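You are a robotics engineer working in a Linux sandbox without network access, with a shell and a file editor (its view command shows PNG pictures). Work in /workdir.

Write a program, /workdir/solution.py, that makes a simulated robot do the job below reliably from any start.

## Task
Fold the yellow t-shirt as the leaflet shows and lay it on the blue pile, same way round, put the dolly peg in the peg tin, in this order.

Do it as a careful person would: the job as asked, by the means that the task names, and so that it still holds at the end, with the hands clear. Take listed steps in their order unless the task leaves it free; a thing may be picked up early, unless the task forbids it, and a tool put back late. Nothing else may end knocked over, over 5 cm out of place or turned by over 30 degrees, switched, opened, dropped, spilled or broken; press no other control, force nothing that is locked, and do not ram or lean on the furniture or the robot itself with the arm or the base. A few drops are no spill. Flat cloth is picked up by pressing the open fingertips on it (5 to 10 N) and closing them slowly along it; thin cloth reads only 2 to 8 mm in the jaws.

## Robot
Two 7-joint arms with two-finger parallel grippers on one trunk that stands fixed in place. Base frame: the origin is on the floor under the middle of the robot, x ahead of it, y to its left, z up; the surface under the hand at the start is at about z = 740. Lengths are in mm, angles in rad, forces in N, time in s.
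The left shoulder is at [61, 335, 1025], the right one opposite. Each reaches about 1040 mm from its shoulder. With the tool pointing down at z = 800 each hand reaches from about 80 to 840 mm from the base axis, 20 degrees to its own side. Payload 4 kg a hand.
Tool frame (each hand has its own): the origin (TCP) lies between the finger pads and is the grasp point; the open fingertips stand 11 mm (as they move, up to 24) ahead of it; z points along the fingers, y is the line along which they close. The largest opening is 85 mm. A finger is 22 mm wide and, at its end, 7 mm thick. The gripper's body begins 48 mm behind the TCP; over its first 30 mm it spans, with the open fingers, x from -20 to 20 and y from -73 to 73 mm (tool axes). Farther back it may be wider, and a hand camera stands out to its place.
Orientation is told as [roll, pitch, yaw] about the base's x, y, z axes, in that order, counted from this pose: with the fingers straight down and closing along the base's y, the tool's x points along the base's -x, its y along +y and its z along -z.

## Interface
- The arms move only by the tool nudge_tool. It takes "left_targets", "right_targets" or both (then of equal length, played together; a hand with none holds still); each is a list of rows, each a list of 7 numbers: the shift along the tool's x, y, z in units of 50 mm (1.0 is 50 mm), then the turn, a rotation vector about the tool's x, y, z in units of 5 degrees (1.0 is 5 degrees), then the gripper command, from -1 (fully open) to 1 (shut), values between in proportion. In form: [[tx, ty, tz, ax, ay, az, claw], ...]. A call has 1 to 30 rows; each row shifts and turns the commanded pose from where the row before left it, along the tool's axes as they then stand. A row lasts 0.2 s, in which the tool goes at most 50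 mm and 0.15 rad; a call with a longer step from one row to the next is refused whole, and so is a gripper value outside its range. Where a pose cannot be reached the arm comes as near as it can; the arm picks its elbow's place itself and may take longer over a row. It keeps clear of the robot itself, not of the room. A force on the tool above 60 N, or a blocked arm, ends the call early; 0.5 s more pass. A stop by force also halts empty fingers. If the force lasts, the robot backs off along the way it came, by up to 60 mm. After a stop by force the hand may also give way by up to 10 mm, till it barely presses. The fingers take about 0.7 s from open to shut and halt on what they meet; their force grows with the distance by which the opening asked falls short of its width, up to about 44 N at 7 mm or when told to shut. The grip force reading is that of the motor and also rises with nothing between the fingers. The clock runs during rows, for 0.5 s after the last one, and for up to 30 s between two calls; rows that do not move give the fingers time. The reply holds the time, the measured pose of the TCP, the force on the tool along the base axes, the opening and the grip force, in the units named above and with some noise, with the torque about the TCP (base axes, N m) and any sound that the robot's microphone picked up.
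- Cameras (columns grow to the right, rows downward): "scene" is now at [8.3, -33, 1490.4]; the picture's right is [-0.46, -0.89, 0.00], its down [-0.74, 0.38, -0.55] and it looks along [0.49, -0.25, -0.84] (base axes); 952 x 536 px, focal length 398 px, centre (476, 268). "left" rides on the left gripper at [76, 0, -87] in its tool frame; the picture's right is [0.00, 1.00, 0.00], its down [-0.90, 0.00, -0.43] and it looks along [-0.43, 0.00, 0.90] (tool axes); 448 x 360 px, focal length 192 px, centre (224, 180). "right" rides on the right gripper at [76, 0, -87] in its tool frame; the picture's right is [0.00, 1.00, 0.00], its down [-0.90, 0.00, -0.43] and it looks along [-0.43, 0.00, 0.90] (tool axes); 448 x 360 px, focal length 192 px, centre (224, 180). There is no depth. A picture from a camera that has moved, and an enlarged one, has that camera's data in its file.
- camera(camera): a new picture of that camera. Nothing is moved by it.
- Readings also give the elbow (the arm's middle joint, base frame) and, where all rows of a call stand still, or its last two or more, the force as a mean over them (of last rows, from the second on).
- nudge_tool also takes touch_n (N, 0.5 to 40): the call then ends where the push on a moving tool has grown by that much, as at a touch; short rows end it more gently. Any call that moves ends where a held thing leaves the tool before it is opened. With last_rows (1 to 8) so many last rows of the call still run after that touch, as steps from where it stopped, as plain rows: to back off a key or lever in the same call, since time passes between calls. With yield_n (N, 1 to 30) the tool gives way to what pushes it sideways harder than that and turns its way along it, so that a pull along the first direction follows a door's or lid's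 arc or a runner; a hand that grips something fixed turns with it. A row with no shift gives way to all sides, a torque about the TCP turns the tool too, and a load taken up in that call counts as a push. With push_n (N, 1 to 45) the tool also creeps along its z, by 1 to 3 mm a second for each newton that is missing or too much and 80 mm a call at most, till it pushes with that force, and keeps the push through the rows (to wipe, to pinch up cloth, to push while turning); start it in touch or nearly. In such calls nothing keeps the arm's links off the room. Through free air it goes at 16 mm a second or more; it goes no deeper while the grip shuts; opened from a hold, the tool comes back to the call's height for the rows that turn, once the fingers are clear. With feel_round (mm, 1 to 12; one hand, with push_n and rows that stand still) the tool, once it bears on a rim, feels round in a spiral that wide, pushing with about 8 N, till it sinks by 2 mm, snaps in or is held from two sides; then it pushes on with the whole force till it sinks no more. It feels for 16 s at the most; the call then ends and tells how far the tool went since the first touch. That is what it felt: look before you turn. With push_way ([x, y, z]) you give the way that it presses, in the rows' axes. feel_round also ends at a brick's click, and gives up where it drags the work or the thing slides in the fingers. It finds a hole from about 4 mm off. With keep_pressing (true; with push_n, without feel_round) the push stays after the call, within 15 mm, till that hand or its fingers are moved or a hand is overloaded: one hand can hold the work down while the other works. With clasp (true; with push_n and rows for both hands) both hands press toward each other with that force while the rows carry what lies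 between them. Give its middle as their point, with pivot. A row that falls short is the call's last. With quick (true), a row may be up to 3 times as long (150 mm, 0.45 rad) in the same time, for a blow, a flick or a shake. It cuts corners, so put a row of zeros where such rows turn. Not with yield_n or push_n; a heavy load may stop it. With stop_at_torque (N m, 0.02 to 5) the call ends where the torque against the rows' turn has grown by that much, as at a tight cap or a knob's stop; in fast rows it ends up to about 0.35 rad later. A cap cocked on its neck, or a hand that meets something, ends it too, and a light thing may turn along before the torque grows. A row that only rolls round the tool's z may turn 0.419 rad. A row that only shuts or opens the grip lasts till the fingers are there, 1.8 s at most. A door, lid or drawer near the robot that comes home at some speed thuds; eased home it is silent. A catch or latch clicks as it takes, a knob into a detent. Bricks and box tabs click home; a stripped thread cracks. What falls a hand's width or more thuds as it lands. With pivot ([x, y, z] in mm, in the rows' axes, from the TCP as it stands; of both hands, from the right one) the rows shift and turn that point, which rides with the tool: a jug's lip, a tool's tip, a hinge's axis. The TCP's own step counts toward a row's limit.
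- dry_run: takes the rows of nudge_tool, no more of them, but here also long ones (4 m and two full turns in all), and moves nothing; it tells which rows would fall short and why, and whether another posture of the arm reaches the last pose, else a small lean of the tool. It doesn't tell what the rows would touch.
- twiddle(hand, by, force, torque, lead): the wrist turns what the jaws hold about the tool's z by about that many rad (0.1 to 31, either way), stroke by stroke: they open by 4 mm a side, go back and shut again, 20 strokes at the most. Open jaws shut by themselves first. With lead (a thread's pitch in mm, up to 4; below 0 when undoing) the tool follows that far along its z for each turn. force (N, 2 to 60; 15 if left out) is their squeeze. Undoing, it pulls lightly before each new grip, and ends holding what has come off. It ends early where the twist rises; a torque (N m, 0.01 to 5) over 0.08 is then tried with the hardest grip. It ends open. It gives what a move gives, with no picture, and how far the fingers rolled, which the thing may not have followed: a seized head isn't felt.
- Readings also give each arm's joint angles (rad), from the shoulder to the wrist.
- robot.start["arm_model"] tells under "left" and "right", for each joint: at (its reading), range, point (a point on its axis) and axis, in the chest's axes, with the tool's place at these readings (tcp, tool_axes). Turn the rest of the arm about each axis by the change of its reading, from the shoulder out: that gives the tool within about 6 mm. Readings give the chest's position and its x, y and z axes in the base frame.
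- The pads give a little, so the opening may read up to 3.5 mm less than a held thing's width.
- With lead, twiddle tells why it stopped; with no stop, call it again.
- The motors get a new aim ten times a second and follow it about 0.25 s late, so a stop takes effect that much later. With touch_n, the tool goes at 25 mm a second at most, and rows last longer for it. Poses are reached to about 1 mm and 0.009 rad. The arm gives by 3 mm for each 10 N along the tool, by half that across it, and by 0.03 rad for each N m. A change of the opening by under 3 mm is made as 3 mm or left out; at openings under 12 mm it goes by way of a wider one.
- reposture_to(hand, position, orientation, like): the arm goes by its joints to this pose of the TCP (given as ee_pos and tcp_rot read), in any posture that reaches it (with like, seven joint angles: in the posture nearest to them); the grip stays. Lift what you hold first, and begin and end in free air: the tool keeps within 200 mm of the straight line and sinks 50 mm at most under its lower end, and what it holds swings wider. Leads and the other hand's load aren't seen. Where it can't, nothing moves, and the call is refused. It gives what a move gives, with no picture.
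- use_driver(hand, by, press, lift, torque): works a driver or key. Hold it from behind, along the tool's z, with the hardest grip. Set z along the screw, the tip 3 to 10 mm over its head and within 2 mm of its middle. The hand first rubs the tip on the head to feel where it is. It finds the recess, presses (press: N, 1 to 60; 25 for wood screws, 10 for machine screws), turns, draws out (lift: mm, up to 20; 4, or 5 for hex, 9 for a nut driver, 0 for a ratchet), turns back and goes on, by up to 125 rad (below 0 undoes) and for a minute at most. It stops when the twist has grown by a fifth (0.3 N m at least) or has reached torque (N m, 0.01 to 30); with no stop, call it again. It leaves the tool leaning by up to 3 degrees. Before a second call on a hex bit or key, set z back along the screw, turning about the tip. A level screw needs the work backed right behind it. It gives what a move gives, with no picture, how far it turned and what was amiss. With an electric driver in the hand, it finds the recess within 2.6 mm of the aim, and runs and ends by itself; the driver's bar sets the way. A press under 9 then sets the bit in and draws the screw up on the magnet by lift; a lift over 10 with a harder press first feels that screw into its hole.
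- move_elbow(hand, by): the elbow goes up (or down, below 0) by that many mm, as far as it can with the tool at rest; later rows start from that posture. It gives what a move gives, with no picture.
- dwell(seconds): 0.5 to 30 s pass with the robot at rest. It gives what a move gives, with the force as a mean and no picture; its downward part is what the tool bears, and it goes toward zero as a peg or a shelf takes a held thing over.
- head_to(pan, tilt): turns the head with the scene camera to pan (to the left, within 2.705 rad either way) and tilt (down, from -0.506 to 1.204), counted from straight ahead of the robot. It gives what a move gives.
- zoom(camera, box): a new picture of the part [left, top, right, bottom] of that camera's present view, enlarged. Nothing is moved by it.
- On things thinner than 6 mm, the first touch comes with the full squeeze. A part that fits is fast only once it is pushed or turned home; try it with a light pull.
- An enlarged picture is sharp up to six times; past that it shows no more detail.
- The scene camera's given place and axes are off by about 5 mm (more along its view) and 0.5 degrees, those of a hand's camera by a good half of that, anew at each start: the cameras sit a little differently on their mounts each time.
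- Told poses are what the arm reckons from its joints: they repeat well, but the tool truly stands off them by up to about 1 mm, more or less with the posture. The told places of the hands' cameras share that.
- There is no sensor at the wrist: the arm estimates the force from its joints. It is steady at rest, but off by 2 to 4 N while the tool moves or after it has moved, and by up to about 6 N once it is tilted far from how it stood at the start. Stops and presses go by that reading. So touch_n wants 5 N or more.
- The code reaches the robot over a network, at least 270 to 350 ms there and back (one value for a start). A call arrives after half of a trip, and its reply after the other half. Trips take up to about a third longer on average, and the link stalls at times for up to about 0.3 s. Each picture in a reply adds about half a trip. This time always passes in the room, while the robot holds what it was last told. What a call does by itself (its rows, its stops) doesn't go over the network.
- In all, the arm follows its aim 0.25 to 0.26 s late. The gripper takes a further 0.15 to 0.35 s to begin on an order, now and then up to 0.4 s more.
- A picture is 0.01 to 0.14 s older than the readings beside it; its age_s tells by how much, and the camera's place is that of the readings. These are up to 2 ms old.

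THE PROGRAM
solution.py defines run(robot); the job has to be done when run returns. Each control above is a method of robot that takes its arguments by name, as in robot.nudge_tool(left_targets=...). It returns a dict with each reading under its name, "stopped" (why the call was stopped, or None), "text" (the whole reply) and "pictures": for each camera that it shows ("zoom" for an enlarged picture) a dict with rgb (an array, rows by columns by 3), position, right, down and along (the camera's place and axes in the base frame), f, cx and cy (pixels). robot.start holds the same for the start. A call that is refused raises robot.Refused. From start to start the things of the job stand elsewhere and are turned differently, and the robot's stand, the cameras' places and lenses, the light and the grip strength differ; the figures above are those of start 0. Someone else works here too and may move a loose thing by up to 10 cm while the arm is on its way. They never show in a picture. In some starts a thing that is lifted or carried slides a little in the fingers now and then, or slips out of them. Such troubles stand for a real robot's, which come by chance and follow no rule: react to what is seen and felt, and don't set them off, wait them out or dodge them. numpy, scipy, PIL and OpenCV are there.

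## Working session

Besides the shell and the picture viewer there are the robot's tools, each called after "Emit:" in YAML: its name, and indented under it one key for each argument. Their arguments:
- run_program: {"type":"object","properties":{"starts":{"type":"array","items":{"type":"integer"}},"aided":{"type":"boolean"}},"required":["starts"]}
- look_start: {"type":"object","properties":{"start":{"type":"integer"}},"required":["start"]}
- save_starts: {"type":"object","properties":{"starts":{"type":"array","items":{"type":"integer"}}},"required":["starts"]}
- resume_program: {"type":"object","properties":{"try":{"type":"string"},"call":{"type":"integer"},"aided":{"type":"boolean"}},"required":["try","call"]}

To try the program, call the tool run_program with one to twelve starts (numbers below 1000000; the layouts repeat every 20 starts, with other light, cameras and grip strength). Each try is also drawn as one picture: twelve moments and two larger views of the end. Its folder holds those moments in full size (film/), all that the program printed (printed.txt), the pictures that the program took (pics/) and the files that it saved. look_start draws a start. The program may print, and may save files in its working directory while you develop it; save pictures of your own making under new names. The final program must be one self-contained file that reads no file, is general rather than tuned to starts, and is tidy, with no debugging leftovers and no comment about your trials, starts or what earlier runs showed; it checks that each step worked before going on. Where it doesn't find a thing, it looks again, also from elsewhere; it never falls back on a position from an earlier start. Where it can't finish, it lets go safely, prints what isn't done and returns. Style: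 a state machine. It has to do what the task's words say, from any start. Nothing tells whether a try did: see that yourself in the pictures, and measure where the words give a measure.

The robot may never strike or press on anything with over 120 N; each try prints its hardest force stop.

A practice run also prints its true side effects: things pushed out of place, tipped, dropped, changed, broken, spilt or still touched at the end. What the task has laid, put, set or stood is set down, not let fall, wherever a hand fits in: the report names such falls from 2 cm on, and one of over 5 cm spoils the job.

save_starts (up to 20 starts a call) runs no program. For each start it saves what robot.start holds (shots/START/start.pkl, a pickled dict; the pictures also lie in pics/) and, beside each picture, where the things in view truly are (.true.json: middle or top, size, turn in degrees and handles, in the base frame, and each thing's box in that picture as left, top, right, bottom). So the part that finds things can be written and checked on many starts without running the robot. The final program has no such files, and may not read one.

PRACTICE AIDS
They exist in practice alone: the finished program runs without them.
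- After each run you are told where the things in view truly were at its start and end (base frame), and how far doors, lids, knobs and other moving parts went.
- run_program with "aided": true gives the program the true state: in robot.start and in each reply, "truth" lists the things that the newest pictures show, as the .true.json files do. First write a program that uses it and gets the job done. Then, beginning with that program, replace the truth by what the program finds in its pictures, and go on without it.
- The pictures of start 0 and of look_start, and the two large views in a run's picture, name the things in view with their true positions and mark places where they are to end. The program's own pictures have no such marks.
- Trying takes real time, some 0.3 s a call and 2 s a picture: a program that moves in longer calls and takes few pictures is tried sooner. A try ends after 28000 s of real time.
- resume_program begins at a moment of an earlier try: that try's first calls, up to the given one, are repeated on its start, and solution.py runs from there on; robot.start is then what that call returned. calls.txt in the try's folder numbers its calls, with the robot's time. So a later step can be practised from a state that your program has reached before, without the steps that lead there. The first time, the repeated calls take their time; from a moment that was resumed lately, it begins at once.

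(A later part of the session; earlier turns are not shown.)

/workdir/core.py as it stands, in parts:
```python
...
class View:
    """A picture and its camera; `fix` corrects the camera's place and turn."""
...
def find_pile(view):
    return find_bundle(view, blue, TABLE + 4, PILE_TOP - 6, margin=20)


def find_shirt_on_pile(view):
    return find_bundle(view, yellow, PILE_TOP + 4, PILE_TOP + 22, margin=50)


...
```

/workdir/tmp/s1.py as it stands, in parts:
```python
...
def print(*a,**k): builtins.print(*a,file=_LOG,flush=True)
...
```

Emit:
run_program:
  starts: [14003,14004,14005,14006,14007,14008,14009,14010,14011,14014,14000,14001]

```text
start 14003: the program ran to its end; ended at 337 s after 136 calls; force stops 0; side effects: none; picture: runs/069_start14003/film.png
truly, at the start (base frame, mm): yellow t-shirt middle [578.0, -29.0, 742.0], its own corners (two of the hem, then the upper outer ends) [[349.0, 140.0, 742.0], [345.0, -193.0, 742.0], [690.0, -283.0, 743.0], [696.0, 222.0, 743.0]], the middle of its top edge [781.0, -32.0, 742.0], 100% lying open; dolly peg middle [383.0, 363.0, 748.0], turned -163.0 degrees; peg tin top [665.0, -500.0, 744.0], turned -90.0 degrees; folded blue t-shirt middle [459.0, -515.0, 771.0], turned -86.0 degrees; folded blue t-shirt middle [460.0, -509.0, 750.0], turned -88.0 degrees; peg tin middle [665.0, -500.0, 757.0], turned -90.0 degrees
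truly, at the end (base frame, mm): yellow t-shirt middle [446.0, -515.0, 793.0], its own corners (two of the hem, then the upper outer ends) [[545.0, -453.0, 787.0], [541.0, -546.0, 790.0], [469.0, -475.0, 795.0], [472.0, -554.0, 790.0]], the middle of its top edge [561.0, -515.0, 783.0], 27% lying open; dolly peg middle [665.0, -498.0, 752.0], turned 90.0 degrees; peg tin top [665.0, -500.0, 744.0], turned -90.0 degrees; folded blue t-shirt middle [459.0, -515.0, 771.0], turned -86.0 degrees; folded blue t-shirt middle [460.0, -509.0, 750.0], turned -88.0 degrees; peg tin middle [665.0, -500.0, 757.0], turned -90.0 degrees

start 14004: the program ran to its end; ended at 378 s after 145 calls; force stops 0; side effects: none; picture: runs/069_start14004/film.png
truly, at the start (base frame, mm): yellow t-shirt middle [452.0, -47.0, 742.0], its own corners (two of the hem, then the upper outer ends) [[222.0, 121.0, 742.0], [219.0, -212.0, 742.0], [564.0, -301.0, 743.0], [569.0, 204.0, 743.0]], the middle of its top edge [655.0, -49.0, 742.0], 100% lying open; dolly peg middle [300.0, 178.0, 748.0], turned -107.0 degrees; peg tin top [565.0, -450.0, 744.0], turned -90.0 degrees; folded blue t-shirt middle [360.0, -410.0, 771.0], turned -103.0 degrees; peg tin middle [565.0, -450.0, 757.0], turned -90.0 degrees; folded blue t-shirt middle [359.0, -408.0, 750.0], turned -106.0 degrees
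truly, at the end (base frame, mm): yellow t-shirt middle [345.0, -403.0, 795.0], its own corners (two of the hem, then the upper outer ends) [[435.0, -380.0, 786.0], [401.0, -469.0, 785.0], [384.0, -372.0, 795.0], [358.0, -445.0, 790.0]], the middle of its top edge [456.0, -433.0, 783.0], 28% lying open; dolly peg middle [564.0, -448.0, 752.0], turned -90.0 degrees; peg tin top [565.0, -450.0, 744.0], turned -90.0 degrees; folded blue t-shirt middle [360.0, -410.0, 771.0], turned -103.0 degrees; folded blue t-shirt middle [359.0, -408.0, 750.0], turned -106.0 degrees; peg tin middle [565.0, -450.0, 757.0], turned -90.0 degrees

start 14005: the program ran to its end; ended at 377 s after 145 calls; force stops 0; side effects: none; picture: runs/069_start14005/film.png
truly, at the start (base frame, mm): yellow t-shirt middle [533.0, -109.0, 742.0], its own corners (two of the hem, then the upper outer ends) [[300.0, 55.0, 742.0], [303.0, -278.0, 742.0], [650.0, -360.0, 743.0], [645.0, 144.0, 743.0]], the middle of its top edge [736.0, -107.0, 742.0], 100% lying open; dolly peg middle [392.0, 236.0, 748.0], turned -58.0 degrees; peg tin top [615.0, -500.0, 744.0], turned -90.0 degrees; folded blue t-shirt middle [406.0, -457.0, 771.0], turned -104.0 degrees; folded blue t-shirt middle [404.0, -455.0, 750.0], turned -107.0 degrees; peg tin middle [615.0, -500.0, 757.0], turned -90.0 degrees
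truly, at the end (base frame, mm): yellow t-shirt middle [390.0, -451.0, 794.0], its own corners (two of the hem, then the upper outer ends) [[485.0, -447.0, 784.0], [444.0, -502.0, 796.0], [434.0, -410.0, 796.0], [404.0, -510.0, 791.0]], the middle of its top edge [500.0, -480.0, 783.0], 27% lying open; dolly peg middle [613.0, -499.0, 752.0], turned -90.0 degrees; peg tin top [615.0, -500.0, 744.0], turned -90.0 degrees; folded blue t-shirt middle [406.0, -457.0, 771.0], turned -104.0 degrees; folded blue t-shirt middle [404.0, -455.0, 750.0], turned -107.0 degrees; peg tin middle [615.0, -500.0, 757.0], turned -90.0 degrees

start 14006: the program ran to its end; ended at 369 s after 145 calls; force stops 0; side effects: none; picture: runs/069_start14006/film.png
truly, at the start (base frame, mm): yellow t-shirt middle [469.0, 37.0, 742.0], its own corners (two of the hem, then the upper outer ends) [[238.0, 204.0, 742.0], [237.0, -129.0, 742.0], [583.0, -216.0, 743.0], [585.0, 289.0, 743.0]], the middle of its top edge [672.0, 36.0, 742.0], 100% lying open; dolly peg middle [292.0, 329.0, 748.0], turned -128.0 degrees; peg tin top [565.0, -350.0, 744.0], turned -90.0 degrees; folded blue t-shirt middle [339.0, -274.0, 771.0], turned -93.0 degrees; peg tin middle [565.0, -350.0, 757.0], turned -90.0 degrees; folded blue t-shirt middle [337.0, -273.0, 750.0], turned -95.0 degrees; leaflet middle [819.0, -48.0, 873.0], turned -90.0 degrees
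truly, at the end (base frame, mm): yellow t-shirt middle [312.0, -270.0, 793.0], its own corners (two of the hem, then the upper outer ends) [[410.0, -244.0, 788.0], [407.0, -311.0, 793.0], [336.0, -219.0, 796.0], [349.0, -318.0, 790.0]], the middle of its top edge [424.0, -273.0, 783.0], 26% lying open; dolly peg middle [563.0, -349.0, 752.0], turned -90.0 degrees; peg tin top [565.0, -350.0, 744.0], turned -90.0 degrees; folded blue t-shirt middle [339.0, -274.0, 771.0], turned -93.0 degrees; peg tin middle [565.0, -350.0, 757.0], turned -90.0 degrees; folded blue t-shirt middle [337.0, -273.0, 750.0], turned -95.0 degrees

start 14007: the program ran to its end; ended at 331 s after 126 calls; force stops 0; side effects: none; picture: runs/069_start14007/film.png
truly, at the start (base frame, mm): yellow t-shirt middle [530.0, 24.0, 742.0], its own corners (two of the hem, then the upper outer ends) [[307.0, 202.0, 742.0], [291.0, -131.0, 742.0], [633.0, -233.0, 743.0], [657.0, 271.0, 743.0]], the middle of its top edge [733.0, 15.0, 742.0], 100% lying open; dolly peg middle [452.0, 417.0, 748.0], turned 168.0 degrees; peg tin top [615.0, -400.0, 744.0], turned -90.0 degrees; folded blue t-shirt middle [388.0, -339.0, 771.0], turned -93.0 degrees; folded blue t-shirt middle [386.0, -339.0, 750.0], turned -96.0 degrees; peg tin middle [615.0, -400.0, 757.0], turned -90.0 degrees; leaflet middle [861.0, -151.0, 873.0], turned -86.0 degrees
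truly, at the end (base frame, mm): yellow t-shirt middle [371.0, -336.0, 794.0], its own corners (two of the hem, then the upper outer ends) [[472.0, -303.0, 786.0], [439.0, -375.0, 793.0], [403.0, -282.0, 795.0], [422.0, -362.0, 790.0]], the middle of its top edge [484.0, -346.0, 783.0], 26% lying open; dolly peg middle [614.0, -400.0, 752.0], turned 90.0 degrees; peg tin top [615.0, -400.0, 744.0], turned -90.0 degrees; folded blue t-shirt middle [388.0, -339.0, 771.0], turned -93.0 degrees; folded blue t-shirt middle [386.0, -339.0, 750.0], turned -96.0 degrees; peg tin middle [615.0, -400.0, 757.0], turned -90.0 degrees

start 14008: the program ran to its end; ended at 325 s after 126 calls; force stops 0; side effects: none; picture: runs/069_start14008/film.png
truly, at the start (base frame, mm): yellow t-shirt middle [439.0, 69.0, 742.0], its own corners (two of the hem, then the upper outer ends) [[212.0, 242.0, 742.0], [203.0, -91.0, 742.0], [547.0, -187.0, 743.0], [561.0, 318.0, 743.0]], the middle of its top edge [642.0, 63.0, 742.0], 100% lying open; dolly peg middle [435.0, 383.0, 748.0], turned -42.0 degrees; peg tin top [565.0, -350.0, 744.0], turned -90.0 degrees; peg tin middle [565.0, -350.0, 757.0], turned -90.0 degrees; folded blue t-shirt middle [378.0, -365.0, 771.0], turned -92.0 degrees; folded blue t-shirt middle [377.0, -363.0, 750.0], turned -94.0 degrees; leaflet middle [811.0, 17.0, 873.0], turned -89.0 degrees
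truly, at the end (base frame, mm): yellow t-shirt middle [361.0, -364.0, 794.0], its own corners (two of the hem, then the upper outer ends) [[446.0, -325.0, 786.0], [449.0, -408.0, 786.0], [396.0, -316.0, 795.0], [375.0, -400.0, 794.0]], the middle of its top edge [475.0, -369.0, 783.0], 27% lying open; dolly peg middle [564.0, -350.0, 752.0], turned -90.0 degrees; peg tin top [565.0, -350.0, 744.0], turned -90.0 degrees; folded blue t-shirt middle [378.0, -365.0, 771.0], turned -92.0 degrees; folded blue t-shirt middle [377.0, -363.0, 750.0], turned -94.0 degrees; peg tin middle [565.0, -350.0, 757.0], turned -90.0 degrees

start 14009: the program ran to its end; ended at 377 s after 146 calls; force stops 0; side effects: none; picture: runs/069_start14009/film.png
truly, at the start (base frame, mm): yellow t-shirt middle [483.0, 53.0, 742.0], its own corners (two of the hem, then the upper outer ends) [[255.0, 224.0, 742.0], [248.0, -109.0, 742.0], [592.0, -202.0, 743.0], [603.0, 302.0, 743.0]], the middle of its top edge [686.0, 48.0, 742.0], 100% lying open; dolly peg middle [285.0, 287.0, 748.0], turned -123.0 degrees; peg tin top [615.0, -400.0, 744.0], turned -90.0 degrees; peg tin middle [615.0, -400.0, 757.0], turned -90.0 degrees; folded blue t-shirt middle [402.0, -415.0, 771.0], turned -100.0 degrees; folded blue t-shirt middle [401.0, -417.0, 750.0], turned -102.0 degrees; leaflet middle [869.0, -146.0, 873.0], turned -86.0 degrees
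truly, at the end (base frame, mm): yellow t-shirt middle [385.0, -410.0, 794.0], its own corners (two of the hem, then the upper outer ends) [[481.0, -387.0, 786.0], [458.0, -464.0, 785.0], [424.0, -363.0, 798.0], [394.0, -445.0, 792.0]], the middle of its top edge [499.0, -434.0, 783.0], 28% lying open; dolly peg middle [613.0, -400.0, 752.0], turned -91.0 degrees; peg tin top [615.0, -400.0, 744.0], turned -90.0 degrees; folded blue t-shirt middle [402.0, -415.0, 771.0], turned -100.0 degrees; folded blue t-shirt middle [401.0, -417.0, 750.0], turned -102.0 degrees; peg tin middle [615.0, -400.0, 757.0], turned -90.0 degrees

start 14010: the program ran to its end; ended at 338 s after 126 calls; force stops 0; side effects: none; picture: runs/069_start14010/film.png
truly, at the start (base frame, mm): yellow t-shirt middle [544.0, 108.0, 742.0], its own corners (two of the hem, then the upper outer ends) [[321.0, 287.0, 742.0], [304.0, -46.0, 742.0], [646.0, -149.0, 743.0], [672.0, 355.0, 743.0]], the middle of its top edge [747.0, 98.0, 742.0], 100% lying open; dolly peg middle [463.0, 516.0, 748.0], turned 80.0 degrees; peg tin top [665.0, -350.0, 744.0], turned -90.0 degrees; folded blue t-shirt middle [437.0, -332.0, 771.0], turned -89.0 degrees; folded blue t-shirt middle [436.0, -329.0, 750.0], turned -92.0 degrees; peg tin middle [665.0, -350.0, 757.0], turned -90.0 degrees
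truly, at the end (base frame, mm): yellow t-shirt middle [423.0, -328.0, 793.0], its own corners (two of the hem, then the upper outer ends) [[512.0, -291.0, 788.0], [485.0, -365.0, 792.0], [475.0, -280.0, 796.0], [447.0, -372.0, 790.0]], the middle of its top edge [541.0, -328.0, 783.0], 28% lying open; dolly peg middle [664.0, -348.0, 752.0], turned 90.0 degrees; peg tin top [665.0, -350.0, 744.0], turned -90.0 degrees; folded blue t-shirt middle [437.0, -332.0, 771.0], turned -89.0 degrees; folded blue t-shirt middle [436.0, -329.0, 750.0], turned -92.0 degrees; peg tin middle [665.0, -350.0, 757.0], turned -90.0 degrees

start 14011: the program ran to its end; ended at 350 s after 146 calls; force stops 0; side effects: none; picture: runs/069_start14011/film.png
truly, at the start (base frame, mm): yellow t-shirt middle [555.0, -24.0, 742.0], its own corners (two of the hem, then the upper outer ends) [[299.0, 102.0, 742.0], [354.0, -226.0, 742.0], [709.0, -254.0, 743.0], [627.0, 243.0, 743.0]], the middle of its top edge [755.0, 9.0, 742.0], 100% lying open; dolly peg middle [468.0, 286.0, 748.0], turned -115.0 degrees; peg tin top [665.0, -450.0, 744.0], turned -90.0 degrees; folded blue t-shirt middle [473.0, -412.0, 771.0], turned -78.0 degrees; folded blue t-shirt middle [472.0, -403.0, 750.0], turned -81.0 degrees; peg tin middle [665.0, -450.0, 757.0], turned -90.0 degrees
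truly, at the end (base frame, mm): yellow t-shirt middle [459.0, -418.0, 793.0], its own corners (two of the hem, then the upper outer ends) [[530.0, -321.0, 786.0], [561.0, -453.0, 785.0], [486.0, -363.0, 805.0], [482.0, -453.0, 790.0]], the middle of its top edge [571.0, -393.0, 783.0], 28% lying open; dolly peg middle [665.0, -451.0, 752.0], turned -90.0 degrees; peg tin top [665.0, -450.0, 744.0], turned -90.0 degrees; folded blue t-shirt middle [473.0, -412.0, 771.0], turned -78.0 degrees; folded blue t-shirt middle [472.0, -403.0, 750.0], turned -81.0 degrees; peg tin middle [665.0, -450.0, 757.0], turned -90.0 degrees

start 14014: the program ran to its end; ended at 398 s after 155 calls; force stops 0; side effects: none; picture: runs/069_start14014/film.png
truly, at the start (base frame, mm): yellow t-shirt middle [549.0, -119.0, 742.0], its own corners (two of the hem, then the upper outer ends) [[338.0, 73.0, 742.0], [300.0, -258.0, 742.0], [634.0, -383.0, 743.0], [692.0, 118.0, 743.0]], the middle of its top edge [751.0, -142.0, 742.0], 100% lying open; dolly peg middle [383.0, 164.0, 748.0], turned 134.0 degrees; peg tin top [665.0, -550.0, 744.0], turned -90.0 degrees; folded blue t-shirt middle [438.0, -575.0, 771.0], turned -88.0 degrees; folded blue t-shirt middle [437.0, -571.0, 750.0], turned -91.0 degrees; peg tin middle [665.0, -550.0, 757.0], turned -90.0 degrees
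truly, at the end (base frame, mm): yellow t-shirt middle [425.0, -571.0, 793.0], its own corners (two of the hem, then the upper outer ends) [[518.0, -525.0, 787.0], [512.0, -615.0, 789.0], [458.0, -536.0, 794.0], [446.0, -607.0, 790.0]], the middle of its top edge [539.0, -572.0, 783.0], 28% lying open; dolly peg middle [663.0, -547.0, 752.0], turned 90.0 degrees; peg tin top [665.0, -550.0, 744.0], turned -90.0 degrees; folded blue t-shirt middle [438.0, -575.0, 771.0], turned -88.0 degrees; folded blue t-shirt middle [437.0, -571.0, 750.0], turned -91.0 degrees; peg tin middle [665.0, -550.0, 757.0], turned -90.0 degrees

start 14000: the program ran to its end; ended at 347 s after 145 calls; force stops 0; side effects: none; picture: runs/069_start14000/film.png
truly, at the start (base frame, mm): yellow t-shirt middle [542.0, -52.0, 742.0], its own corners (two of the hem, then the upper outer ends) [[306.0, 108.0, 742.0], [315.0, -225.0, 742.0], [664.0, -301.0, 743.0], [650.0, 203.0, 743.0]], the middle of its top edge [745.0, -46.0, 742.0], 100% lying open; dolly peg middle [459.0, 180.0, 748.0], turned -19.0 degrees; peg tin top [665.0, -450.0, 744.0], turned -90.0 degrees; folded blue t-shirt middle [457.0, -426.0, 771.0], turned -83.0 degrees; folded blue t-shirt middle [457.0, -419.0, 750.0], turned -86.0 degrees; peg tin middle [665.0, -450.0, 757.0], turned -90.0 degrees
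truly, at the end (base frame, mm): yellow t-shirt middle [444.0, -425.0, 794.0], its own corners (two of the hem, then the upper outer ends) [[529.0, -365.0, 783.0], [508.0, -450.0, 787.0], [480.0, -386.0, 802.0], [467.0, -459.0, 791.0]], the middle of its top edge [561.0, -413.0, 783.0], 27% lying open; dolly peg middle [666.0, -449.0, 752.0], turned -90.0 degrees; peg tin top [665.0, -450.0, 744.0], turned -90.0 degrees; folded blue t-shirt middle [457.0, -426.0, 771.0], turned -83.0 degrees; folded blue t-shirt middle [457.0, -419.0, 750.0], turned -86.0 degrees; peg tin middle [665.0, -450.0, 757.0], turned -90.0 degrees

start 14001: the program ran to its end; ended at 345 s after 126 calls; force stops 0; side effects: none; picture: runs/069_start14001/film.png
truly, at the start (base frame, mm): yellow t-shirt middle [472.0, 58.0, 742.0], its own corners (two of the hem, then the upper outer ends) [[228.0, 205.0, 742.0], [255.0, -127.0, 742.0], [607.0, -184.0, 743.0], [565.0, 319.0, 743.0]], the middle of its top edge [674.0, 75.0, 742.0], 100% lying open; dolly peg middle [427.0, 313.0, 748.0], turned -19.0 degrees; peg tin top [565.0, -400.0, 744.0], turned -90.0 degrees; peg tin middle [565.0, -400.0, 757.0], turned -90.0 degrees; folded blue t-shirt middle [383.0, -426.0, 771.0], turned -89.0 degrees; folded blue t-shirt middle [382.0, -423.0, 750.0], turned -92.0 degrees; leaflet middle [805.0, -50.0, 873.0], turned -93.0 degrees; bar of soap middle [840.0, -550.0, 755.0], turned -96.0 degrees
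truly, at the end (base frame, mm): yellow t-shirt middle [364.0, -423.0, 794.0], its own corners (two of the hem, then the upper outer ends) [[456.0, -376.0, 788.0], [442.0, -452.0, 788.0], [395.0, -383.0, 795.0], [402.0, -464.0, 790.0]], the middle of its top edge [483.0, -422.0, 783.0], 27% lying open; dolly peg middle [565.0, -399.0, 752.0], turned -90.0 degrees; peg tin top [565.0, -400.0, 744.0], turned -90.0 degrees; folded blue t-shirt middle [383.0, -426.0, 771.0], turned -89.0 degrees; folded blue t-shirt middle [382.0, -423.0, 750.0], turned -92.0 degrees; peg tin middle [565.0, -400.0, 757.0], turned -90.0 degrees
```

```bash
cd /workdir && for d in runs/069_*; do echo "== $d"; cat $d/printed.txt; done; python3 tmp/fin.py 069; python3 tmp/fin2.py 069; cat tmp/fin.py
```

```text
== runs/069_start14000
== runs/069_start14001
== runs/069_start14003
== runs/069_start14004
== runs/069_start14005
== runs/069_start14006
== runs/069_start14007
== runs/069_start14008
== runs/069_start14009
== runs/069_start14010
== runs/069_start14011
== runs/069_start14014
14000 172_scene.png size 173x220 (pile 171x216) turn 2.6 | out: collar 6 near -2 sides 9 -1 | furthest out 6 -2 11 1 | collar back True
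14001 151_scene.png size 170x221 (pile 174x220) turn 4.2 | out: collar -5 near 1 sides 5 -1 | furthest out -2 2 12 -1 | collar back True
14003 156_scene.png size 157x214 (pile 167x213) turn -37.1 | out: collar -2 near -1 sides 6 1 | furthest out -1 -1 9 2 | collar back False
14004 171_scene.png size 179x217 (pile 173x215) turn -3.5 | out: collar -1 near 3 sides 3 7 | furthest out -1 3 3 7 | collar back True
14005 175_scene.png size 167x213 (pile 178x221) turn 0.1 | out: collar -4 near -3 sides -3 -3 | furthest out -4 -4 -2 -1 | collar back True
14006 173_scene.png size 172x213 (pile 176x221) turn 3.0 | out: collar -18 near 9 sides 6 -3 | furthest out -15 10 6 -1 | collar back True
14007 152_scene.png size 165x219 (pile 175x221) turn 1.2 | out: collar -6 near 5 sides 1 -3 | furthest out -7 5 2 -3 | collar back True
14008 152_scene.png size 177x220 (pile 175x221) turn -2.8 | out: collar -2 near 1 sides 1 4 | furthest out -3 1 0 4 | collar back True
14009 173_scene.png size 178x217 (pile 176x220) turn 0.5 | out: collar -3 near 2 sides 4 2 | furthest out -3 2 5 1 | collar back True
14010 152_scene.png size 173x215 (pile 173x215) turn 1.5 | out: collar -2 near 2 sides 8 3 | furthest out -2 2 10 2 | collar back True
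14011 175_scene.png size 169x219 (pile 169x215) turn 1.7 | out: collar 0 near 3 sides 9 12 | furthest out 0 4 10 12 | collar back True
14014 149_scene.png size 176x215 (pile 160x221) turn -6.7 | out: collar 7 near -1 sides -1 13 | furthest out 3 -1 -2 10 | collar back True
# final state of unaided runs: pile before / shirt after, rectified in the pile's true frame, with edge gaps
import sys,glob,json,re,cv2,numpy as np
sys.path.insert(0,'/workdir')
from core import *
def load(f):
    p=json.load(open(f[:-4]+'.json')); p['rgb']=cv2.imread(f)[...,::-1].copy(); return p
tiles=[];ends=[]
for d in sorted(glob.glob(f'runs/{sys.argv[1]}_start*')):
    k=int(d.split('start')[1]); fs=sorted(glob.glob(d+'/pics/*scene.png'))
    pile=next(p for p in (find_pile(View(load(f),'scene')) for f in fs[1:]) if p)
    for f in fs[::-1]:
        v=View(load(f),'scene'); s=find_shirt_on_pile(v)
        if s: break
    laid=Shape(s.outline,pile.angle)
    g=lambda a,b,q:np.percentile(a,q)-np.percentile(b,q)
    print(k,f[-13:],'size %.0fx%.0f (pile %.0fx%.0f) turn %.1f | out: collar %.0f near %.0f sides %.0f %.0f | furthest out %.0f %.0f %.0f %.0f | collar back %s'%(2*s.half,s.length,2*pile.half,pile.length,s.angle-pile.angle,-g(laid.u,pile.u,3),g(laid.u,pile.u,97),-g(laid.v,pile.v,3),g(laid.v,pile.v,97),-g(laid.u,pile.u,0),g(laid.u,pile.u,100),-g(laid.v,pile.v,0),g(laid.v,pile.v,100),s.collar_is_back()))
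    im=cv2.imread(d+'/film.png')[600:1000,710:1210].copy(); cv2.putText(im,str(k),(5,22),0,.7,(255,255,255),2); ends.append(im)
while len(ends)%4: ends.append(0*ends[0])
cv2.imwrite('tmp/ends.png',np.vstack([np.hstack(ends[i:i+4]) for i in range(0,len(ends),4)]))
```

View /workdir/tmp/ends.png

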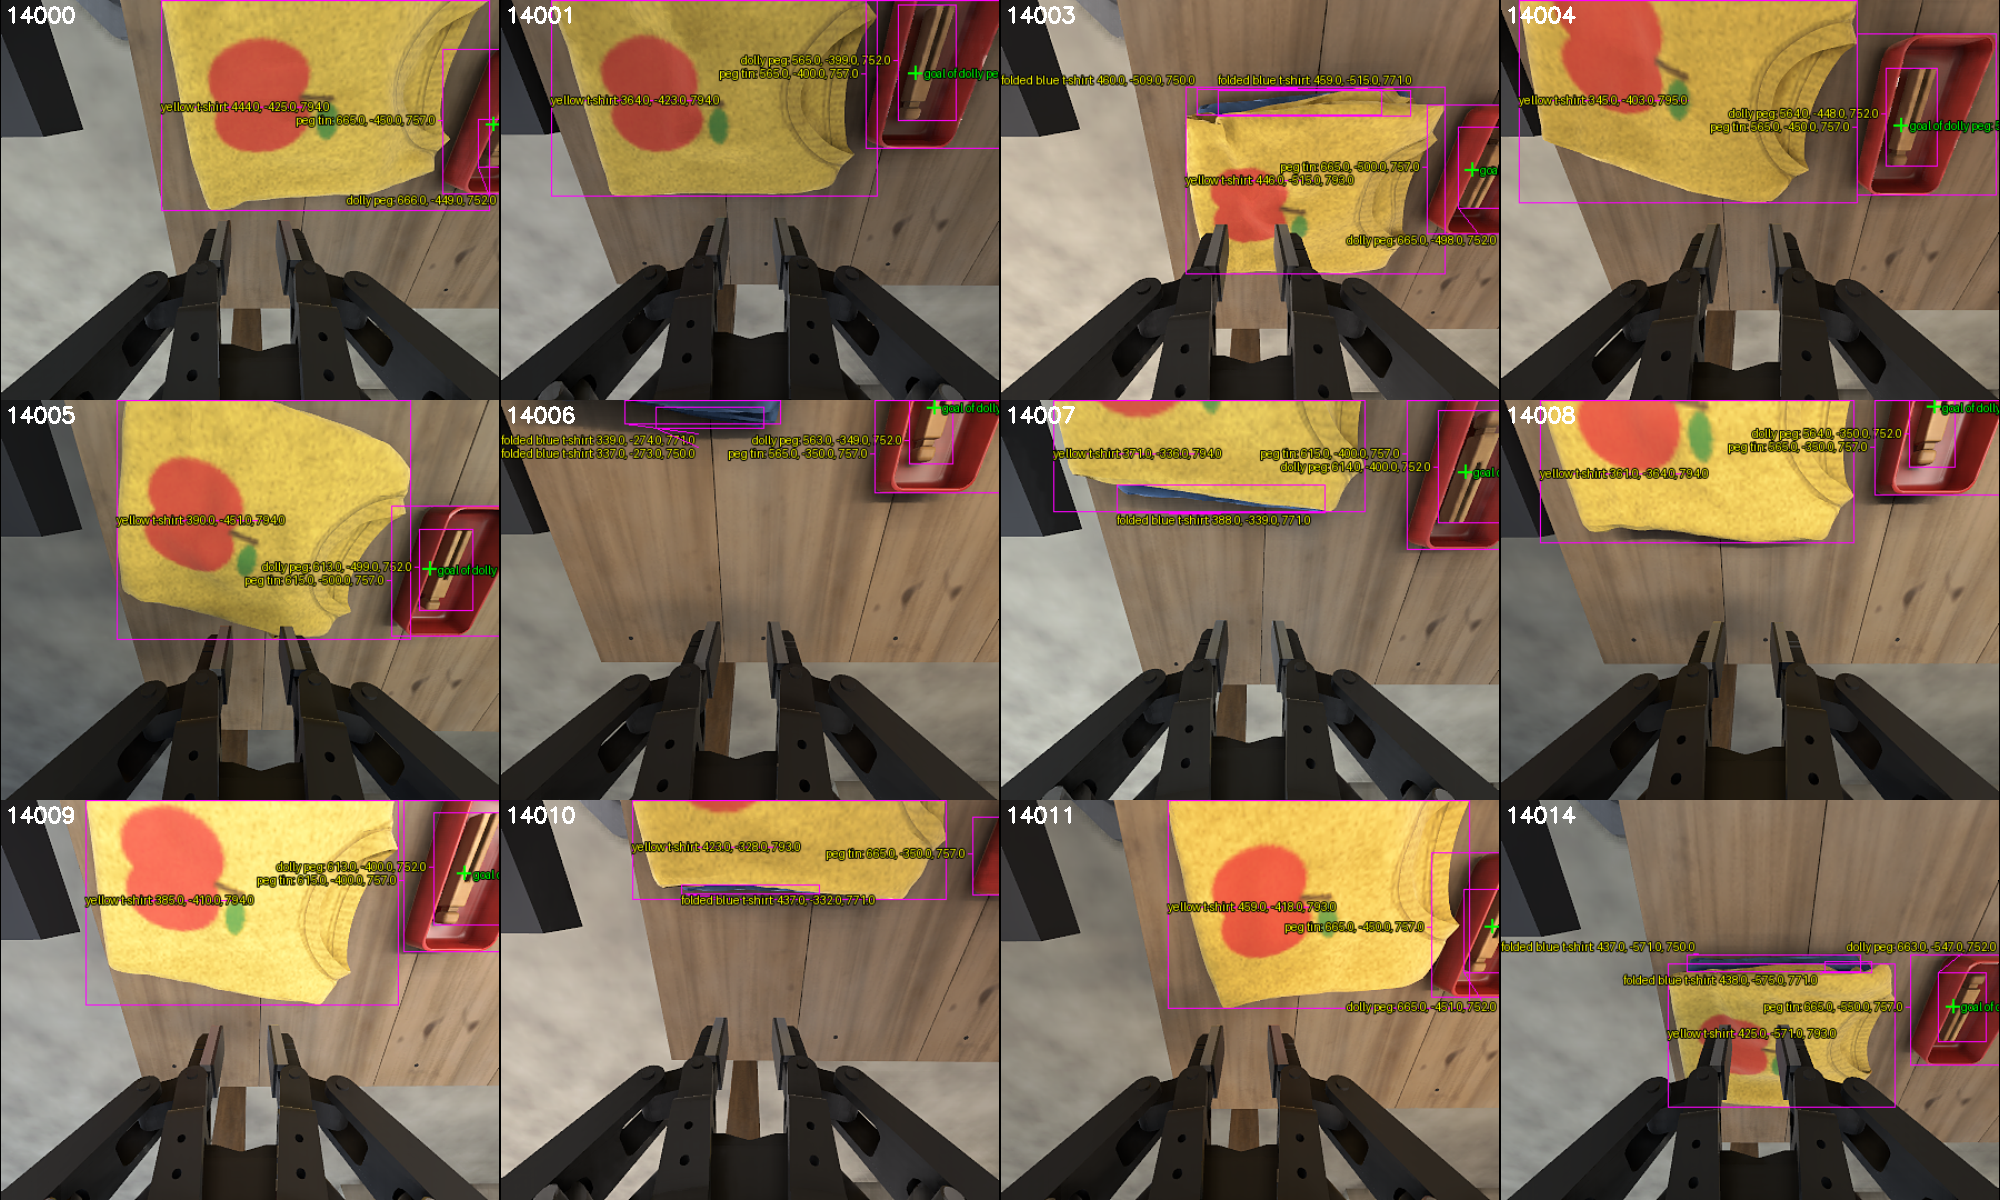

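View /workdir/tmp/a.png

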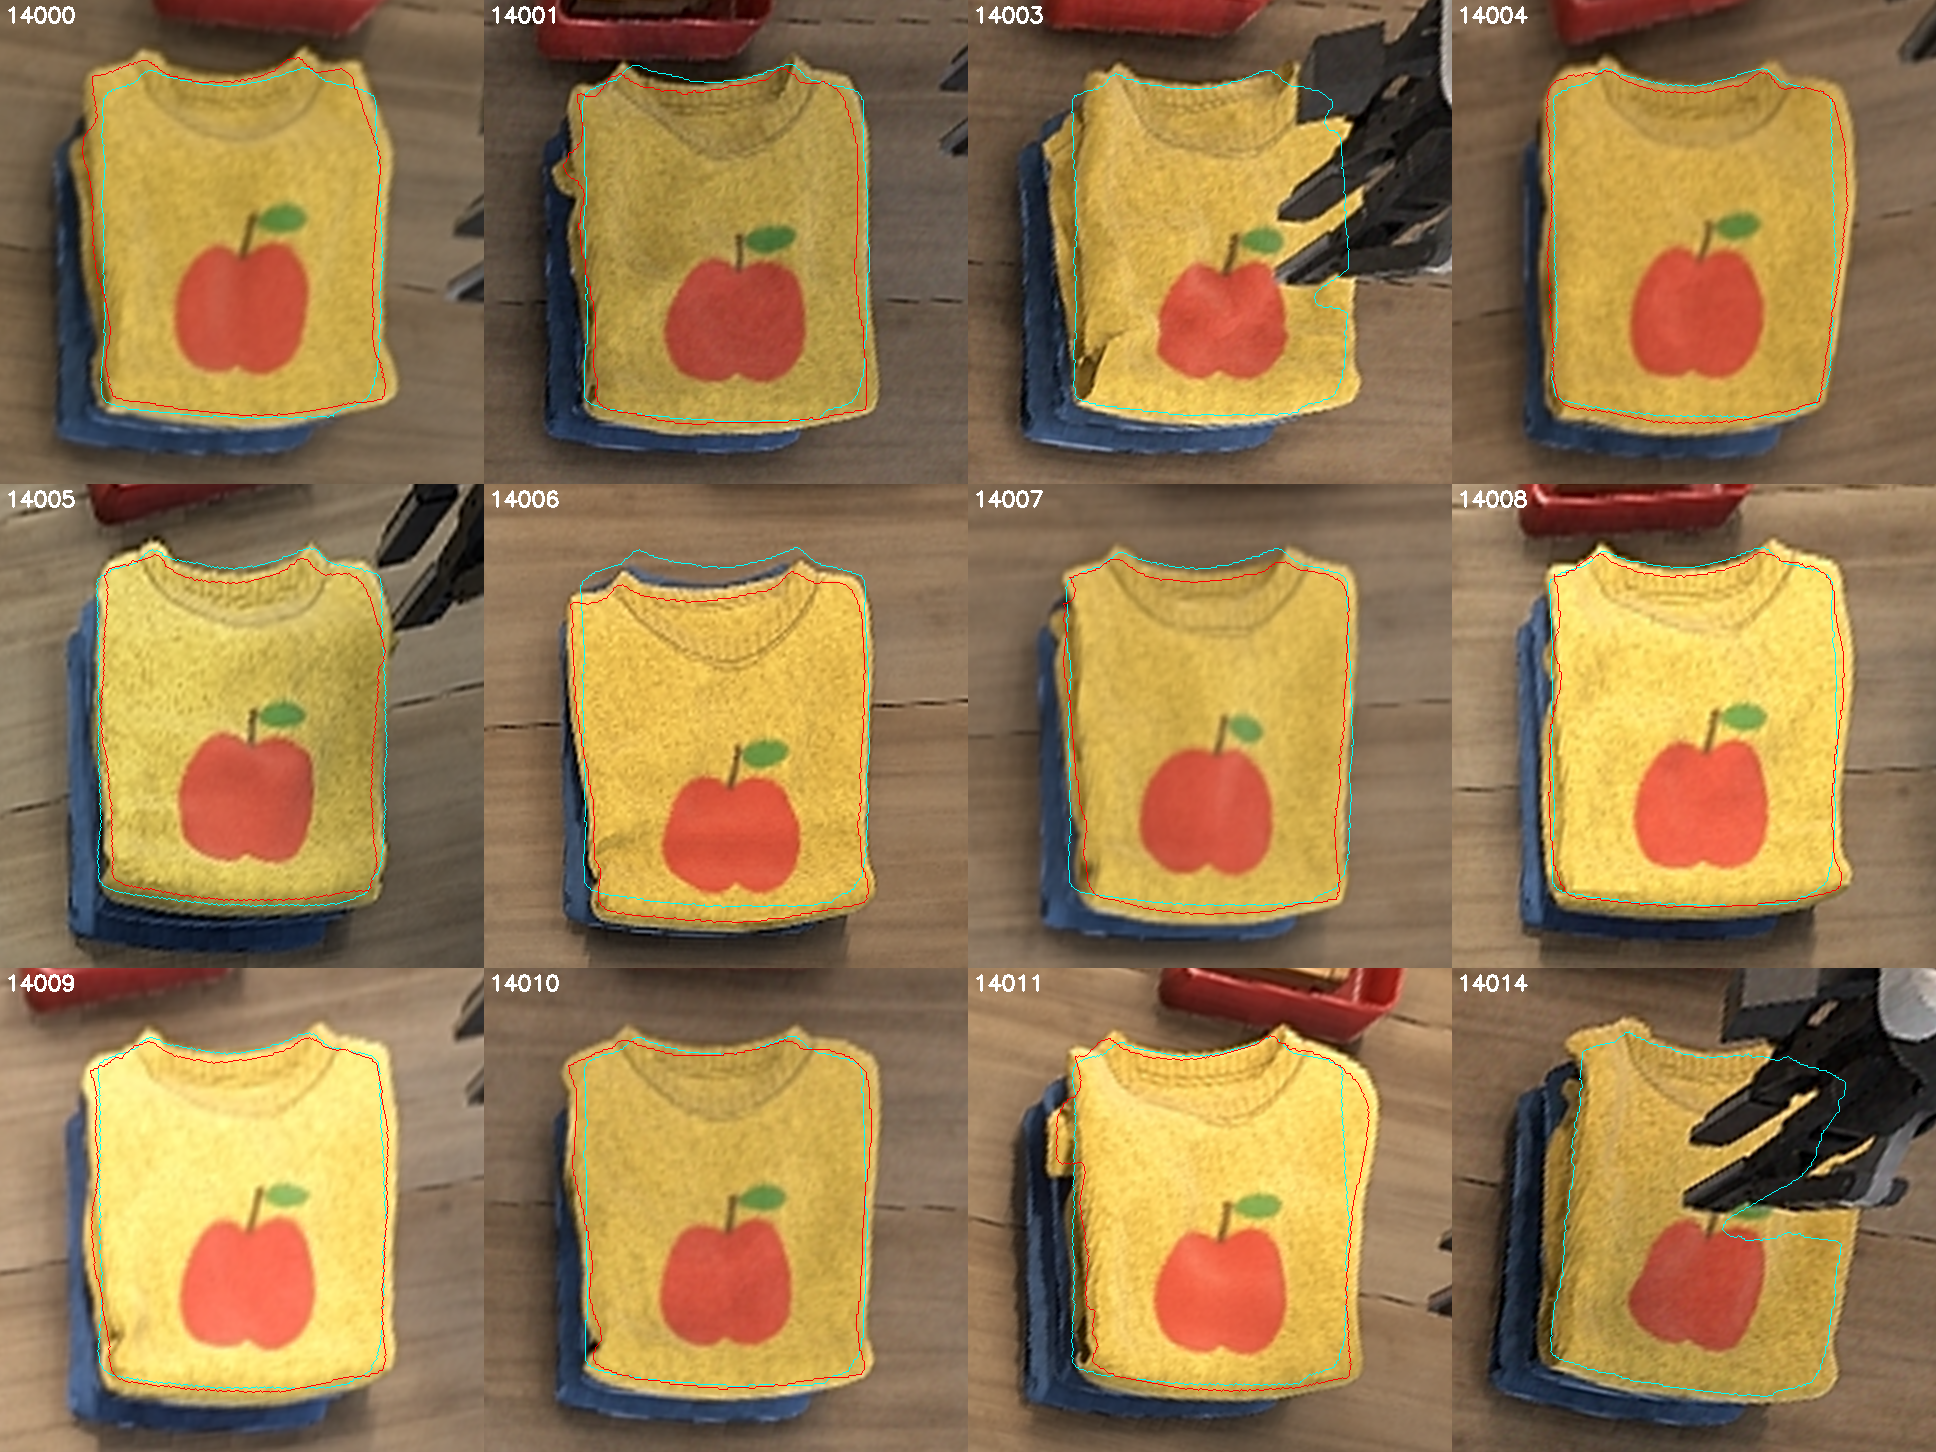

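```bash
cd /workdir && cat > tmp/fin3.py <<'EOF'
import sys,glob,json,re,cv2,numpy as np
sys.path.insert(0,'/workdir')
from core import *
def load(f):
    p=json.load(open(f[:-4]+'.json')); p['rgb']=cv2.imread(f)[...,::-1].copy(); return p
for k in sys.argv[2:]:
    d=f'runs/{sys.argv[1]}_start{k}'
    fs=sorted(glob.glob(d+'/pics/*scene.png'))
    print(k)
    for f in fs:
        v=View(load(f),'scene')
        p=find_pile(v); s=find_shirt_on_pile(v)
        print('  ',f[-13:], 'pile %.0fx%.0f a%.1f'%(2*p.half,p.length,p.angle) if p else '-', '| shirt %.0fx%.0f a%.1f'%(2*s.half,s.length,s.angle) if s else '-')
EOF
python3 tmp/fin3.py 069 14003 14014; for k in 14003 14004 14014 14011; do echo == $k; cut -c1-90 runs/069_start$k/calls.txt | tail -62 | awk '{printf "%s | ", $0} END {print ""}' | cut -c1-4200; done
```

```text
14003
   000_scene.png pile 168x214 a183.3 -
   005_scene.png pile 167x213 a183.0 -
   006_scene.png pile 167x213 a183.2 -
   007_scene.png pile 167x213 a183.0 -
   011_scene.png - -
   029_scene.png - -
   047_scene.png pile 166x213 a181.8 -
   065_scene.png - -
   080_scene.png pile 168x213 a183.3 | shirt 157x196 a181.4
   084_scene.png - | shirt 158x196 a181.4
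   090_scene.png - -
   117_scene.png - | shirt 173x211 a186.6
   128_scene.png - | shirt 171x209 a185.2
   130_scene.png - -
   131_scene.png - | shirt 165x213 a188.1
   132_scene.png - -
   146_scene.png - -
   147_scene.png - -
   156_scene.png - | shirt 157x214 a145.9
   162_scene.png - -
   163_scene.png - -
14014
   000_scene.png pile 169x217 a180.1 -
   006_scene.png pile 160x221 a186.7 -
   007_scene.png - -
   008_scene.png pile 161x221 a186.8 -
   009_scene.png pile 160x221 a186.7 -
   029_scene.png pile 161x221 a187.0 -
   030_scene.png pile 160x221 a186.7 -
   031_scene.png pile 160x221 a186.8 -
   036_scene.png - -
   054_scene.png - -
   071_scene.png - -
   087_scene.png - -
   102_scene.png pile 170x216 a180.9 | shirt 172x200 a177.5
   106_scene.png - | shirt 171x200 a177.7
   111_scene.png - -
   138_scene.png - | shirt 177x219 a181.9
   149_scene.png - | shirt 176x215 a180.0
   151_scene.png - -
   152_scene.png - -
   153_scene.png - -
   167_scene.png - -
   168_scene.png - -
   177_scene.png - -
   183_scene.png - -
   184_scene.png - -
== 14003
75 221.5 s reposture_to | 76 223.1 s nudge_tool | 77 226.4 s nudge_tool | 78 227.6 s nudge_tool | 79 229.0 s nudge_tool | 80 232.3 s nudge_tool | 81 233.6 s nudge_tool | 82 235.1 s nudge_tool | 83 238.3 s nudge_tool | 84 239.3 s nudge_tool | 85 242.7 s nudge_tool | 86 246.1 s nudge_tool | 87 247.3 s nudge_tool | 88 250.5 s nudge_tool | 89 251.5 s reposture_to | 90 252.7 s reposture_to | 91 254.5 s nudge_tool | 92 254.8 s camera | 93 257.0 s nudge_tool | 94 260.8 s nudge_tool | 95 262.2 s nudge_tool | 96 264.9 s nudge_tool | 97 267.1 s nudge_tool | 98 270.3 s nudge_tool | 99 271.4 s reposture_to | 100 272.6 s reposture_to | 101 274.2 s nudge_tool | 102 274.5 s camera | 103 276.6 s nudge_tool | 104 276.9 s camera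 | 105 277.7 s camera | 106 278.5 s camera | 107 282.5 s nudge_tool | 108 283.8 s nudge_tool | 109 284.1 s camera | 110 285.6 s nudge_tool | 111 287.4 s nudge_tool | 112 289.9 s nudge_tool | 113 290.9 s nudge_tool | 114 294.5 s nudge_tool | 115 296.6 s nudge_tool | 116 298.4 s nudge_tool | 117 300.0 s nudge_tool | 118 304.3 s reposture_to | 119 304.6 s camera | 120 305.5 s camera | 121 309.4 s nudge_tool | 122 310.8 s nudge_tool | 123 311.1 s camera | 124 312.6 s nudge_tool | 125 314.4 s nudge_tool | 126 316.9 s nudge_tool | 127 317.9 s nudge_tool | 128 321.1 s nudge_tool | 129 321.6 s camera | 130 324.5 s nudge_tool | 131 327.4 s nudge_tool | 132 329.2 s nudge_tool | 133 331.5 s nudge_tool | 134 335.8 s reposture_to | 135 336.1 s camera | 136 337.0 s camera | 
== 14004
84 247.6 s nudge_tool | 85 251.9 s nudge_tool | 86 252.9 s nudge_tool | 87 255.6 s nudge_tool | 88 255.9 s camera | 89 261.2 s nudge_tool | 90 265.9 s nudge_tool | 91 268.3 s nudge_tool | 92 272.9 s nudge_tool | 93 275.1 s reposture_to | 94 282.0 s reposture_to | 95 283.7 s nudge_tool | 96 286.9 s nudge_tool | 97 288.2 s nudge_tool | 98 289.6 s nudge_tool | 99 292.9 s nudge_tool | 100 294.2 s nudge_tool | 101 295.8 s nudge_tool | 102 299.1 s nudge_tool | 103 300.1 s nudge_tool | 104 303.6 s nudge_tool | 105 306.9 s nudge_tool | 106 308.2 s nudge_tool | 107 311.8 s nudge_tool | 108 312.9 s reposture_to | 109 314.1 s reposture_to | 110 316.5 s nudge_tool | 111 316.9 s camera | 112 318.9 s nudge_tool | 113 319.3 s camera | 114 320.1 s camera | 115 320.8 s camera | 116 324.0 s nudge_tool | 117 326.0 s nudge_tool | 118 326.4 s camera | 119 328.1 s nudge_tool | 120 329.9 s nudge_tool | 121 332.4 s nudge_tool | 122 334.2 s nudge_tool | 123 337.2 s nudge_tool | 124 339.6 s nudge_tool | 125 341.5 s nudge_tool | 126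 343.1 s nudge_tool | 127 347.4 s reposture_to | 128 347.7 s camera | 129 348.6 s camera | 130 352.8 s nudge_tool | 131 354.0 s nudge_tool | 132 354.4 s camera | 133 356.0 s nudge_tool | 134 357.8 s nudge_tool | 135 360.3 s nudge_tool | 136 361.3 s nudge_tool | 137 364.0 s nudge_tool | 138 364.3 s camera | 139 367.6 s nudge_tool | 140 370.5 s nudge_tool | 141 372.4 s nudge_tool | 142 373.8 s nudge_tool | 143 376.1 s reposture_to | 144 376.4 s camera | 145 377.3 s camera | 
== 14014
94 278.9 s reposture_to | 95 280.4 s nudge_tool | 96 283.7 s nudge_tool | 97 285.0 s nudge_tool | 98 286.5 s nudge_tool | 99 289.9 s nudge_tool | 100 291.2 s nudge_tool | 101 292.6 s nudge_tool | 102 296.0 s nudge_tool | 103 297.2 s nudge_tool | 104 300.6 s nudge_tool | 105 304.0 s nudge_tool | 106 305.4 s nudge_tool | 107 308.7 s nudge_tool | 108 309.8 s reposture_to | 109 311.0 s reposture_to | 110 313.4 s nudge_tool | 111 313.8 s camera | 112 316.0 s nudge_tool | 113 319.7 s nudge_tool | 114 321.2 s nudge_tool | 115 323.9 s nudge_tool | 116 326.9 s nudge_tool | 117 330.1 s nudge_tool | 118 331.2 s reposture_to | 119 332.4 s reposture_to | 120 334.1 s nudge_tool | 121 334.5 s camera | 122 336.7 s nudge_tool | 123 337.0 s camera | 124 337.8 s camera | 125 338.6 s camera | 126 342.2 s nudge_tool | 127 344.2 s nudge_tool | 128 344.6 s camera | 129 346.2 s nudge_tool | 130 348.0 s nudge_tool | 131 350.5 s nudge_tool | 132 351.5 s nudge_tool | 133 354.6 s nudge_tool | 134 356.6 s nudge_tool | 135 358.5 s nudge_tool | 136 360.7 s nudge_tool | 137 364.7 s reposture_to | 138 365.1 s camera | 139 365.9 s camera | 140 370.1 s nudge_tool | 141 371.3 s nudge_tool | 142 371.7 s camera | 143 373.2 s nudge_tool | 144 375.1 s nudge_tool | 145 377.5 s nudge_tool | 146 378.6 s nudge_tool | 147 382.4 s nudge_tool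 | 148 382.8 s camera | 149 386.4 s nudge_tool | 150 389.2 s nudge_tool | 151 391.0 s nudge_tool | 152 392.5 s nudge_tool | 153 396.3 s reposture_to | 154 396.6 s camera | 155 397.5 s camera | 
== 14011
85 220.4 s nudge_tool | 86 225.1 s nudge_tool | 87 226.1 s nudge_tool | 88 228.7 s nudge_tool | 89 229.0 s camera | 90 233.8 s nudge_tool | 91 238.7 s nudge_tool | 92 241.2 s nudge_tool | 93 245.9 s nudge_tool | 94 248.2 s reposture_to | 95 255.4 s reposture_to | 96 258.0 s nudge_tool | 97 261.3 s nudge_tool | 98 263.1 s nudge_tool | 99 264.5 s nudge_tool | 100 267.7 s nudge_tool | 101 268.9 s nudge_tool | 102 270.5 s nudge_tool | 103 273.7 s nudge_tool | 104 274.7 s nudge_tool | 105 278.2 s nudge_tool | 106 281.4 s nudge_tool | 107 282.7 s nudge_tool | 108 286.2 s nudge_tool | 109 288.0 s reposture_to | 110 289.2 s reposture_to | 111 290.9 s nudge_tool | 112 291.2 s camera | 113 293.2 s nudge_tool | 114 293.5 s camera | 115 294.2 s camera | 116 294.8 s camera | 117 297.6 s nudge_tool | 118 298.8 s nudge_tool | 119 299.1 s camera | 120 300.7 s nudge_tool | 121 302.6 s nudge_tool | 122 305.0 s nudge_tool | 123 306.0 s nudge_tool | 124 309.0 s nudge_tool | 125 311.1 s nudge_tool | 126 312.9 s nudge_tool | 127 314.3 s nudge_tool | 128 318.3 s reposture_to | 129 318.6 s camera | 130 319.3 s camera | 131 323.7 s nudge_tool | 132 325.6 s nudge_tool | 133 325.9 s camera | 134 327.5 s nudge_tool | 135 329.4 s nudge_tool | 136 331.8 s nudge_tool | 137 333.0 s nudge_tool | 138 335.6 s nudge_tool | 139 336.0 s camera | 140 339.2 s nudge_tool | 141 342.1 s nudge_tool | 142 343.9 s nudge_tool | 143 345.3 s nudge_tool | 144 348.6 s reposture_to | 145 348.9 s camera | 146 349.7 s camera | 
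```

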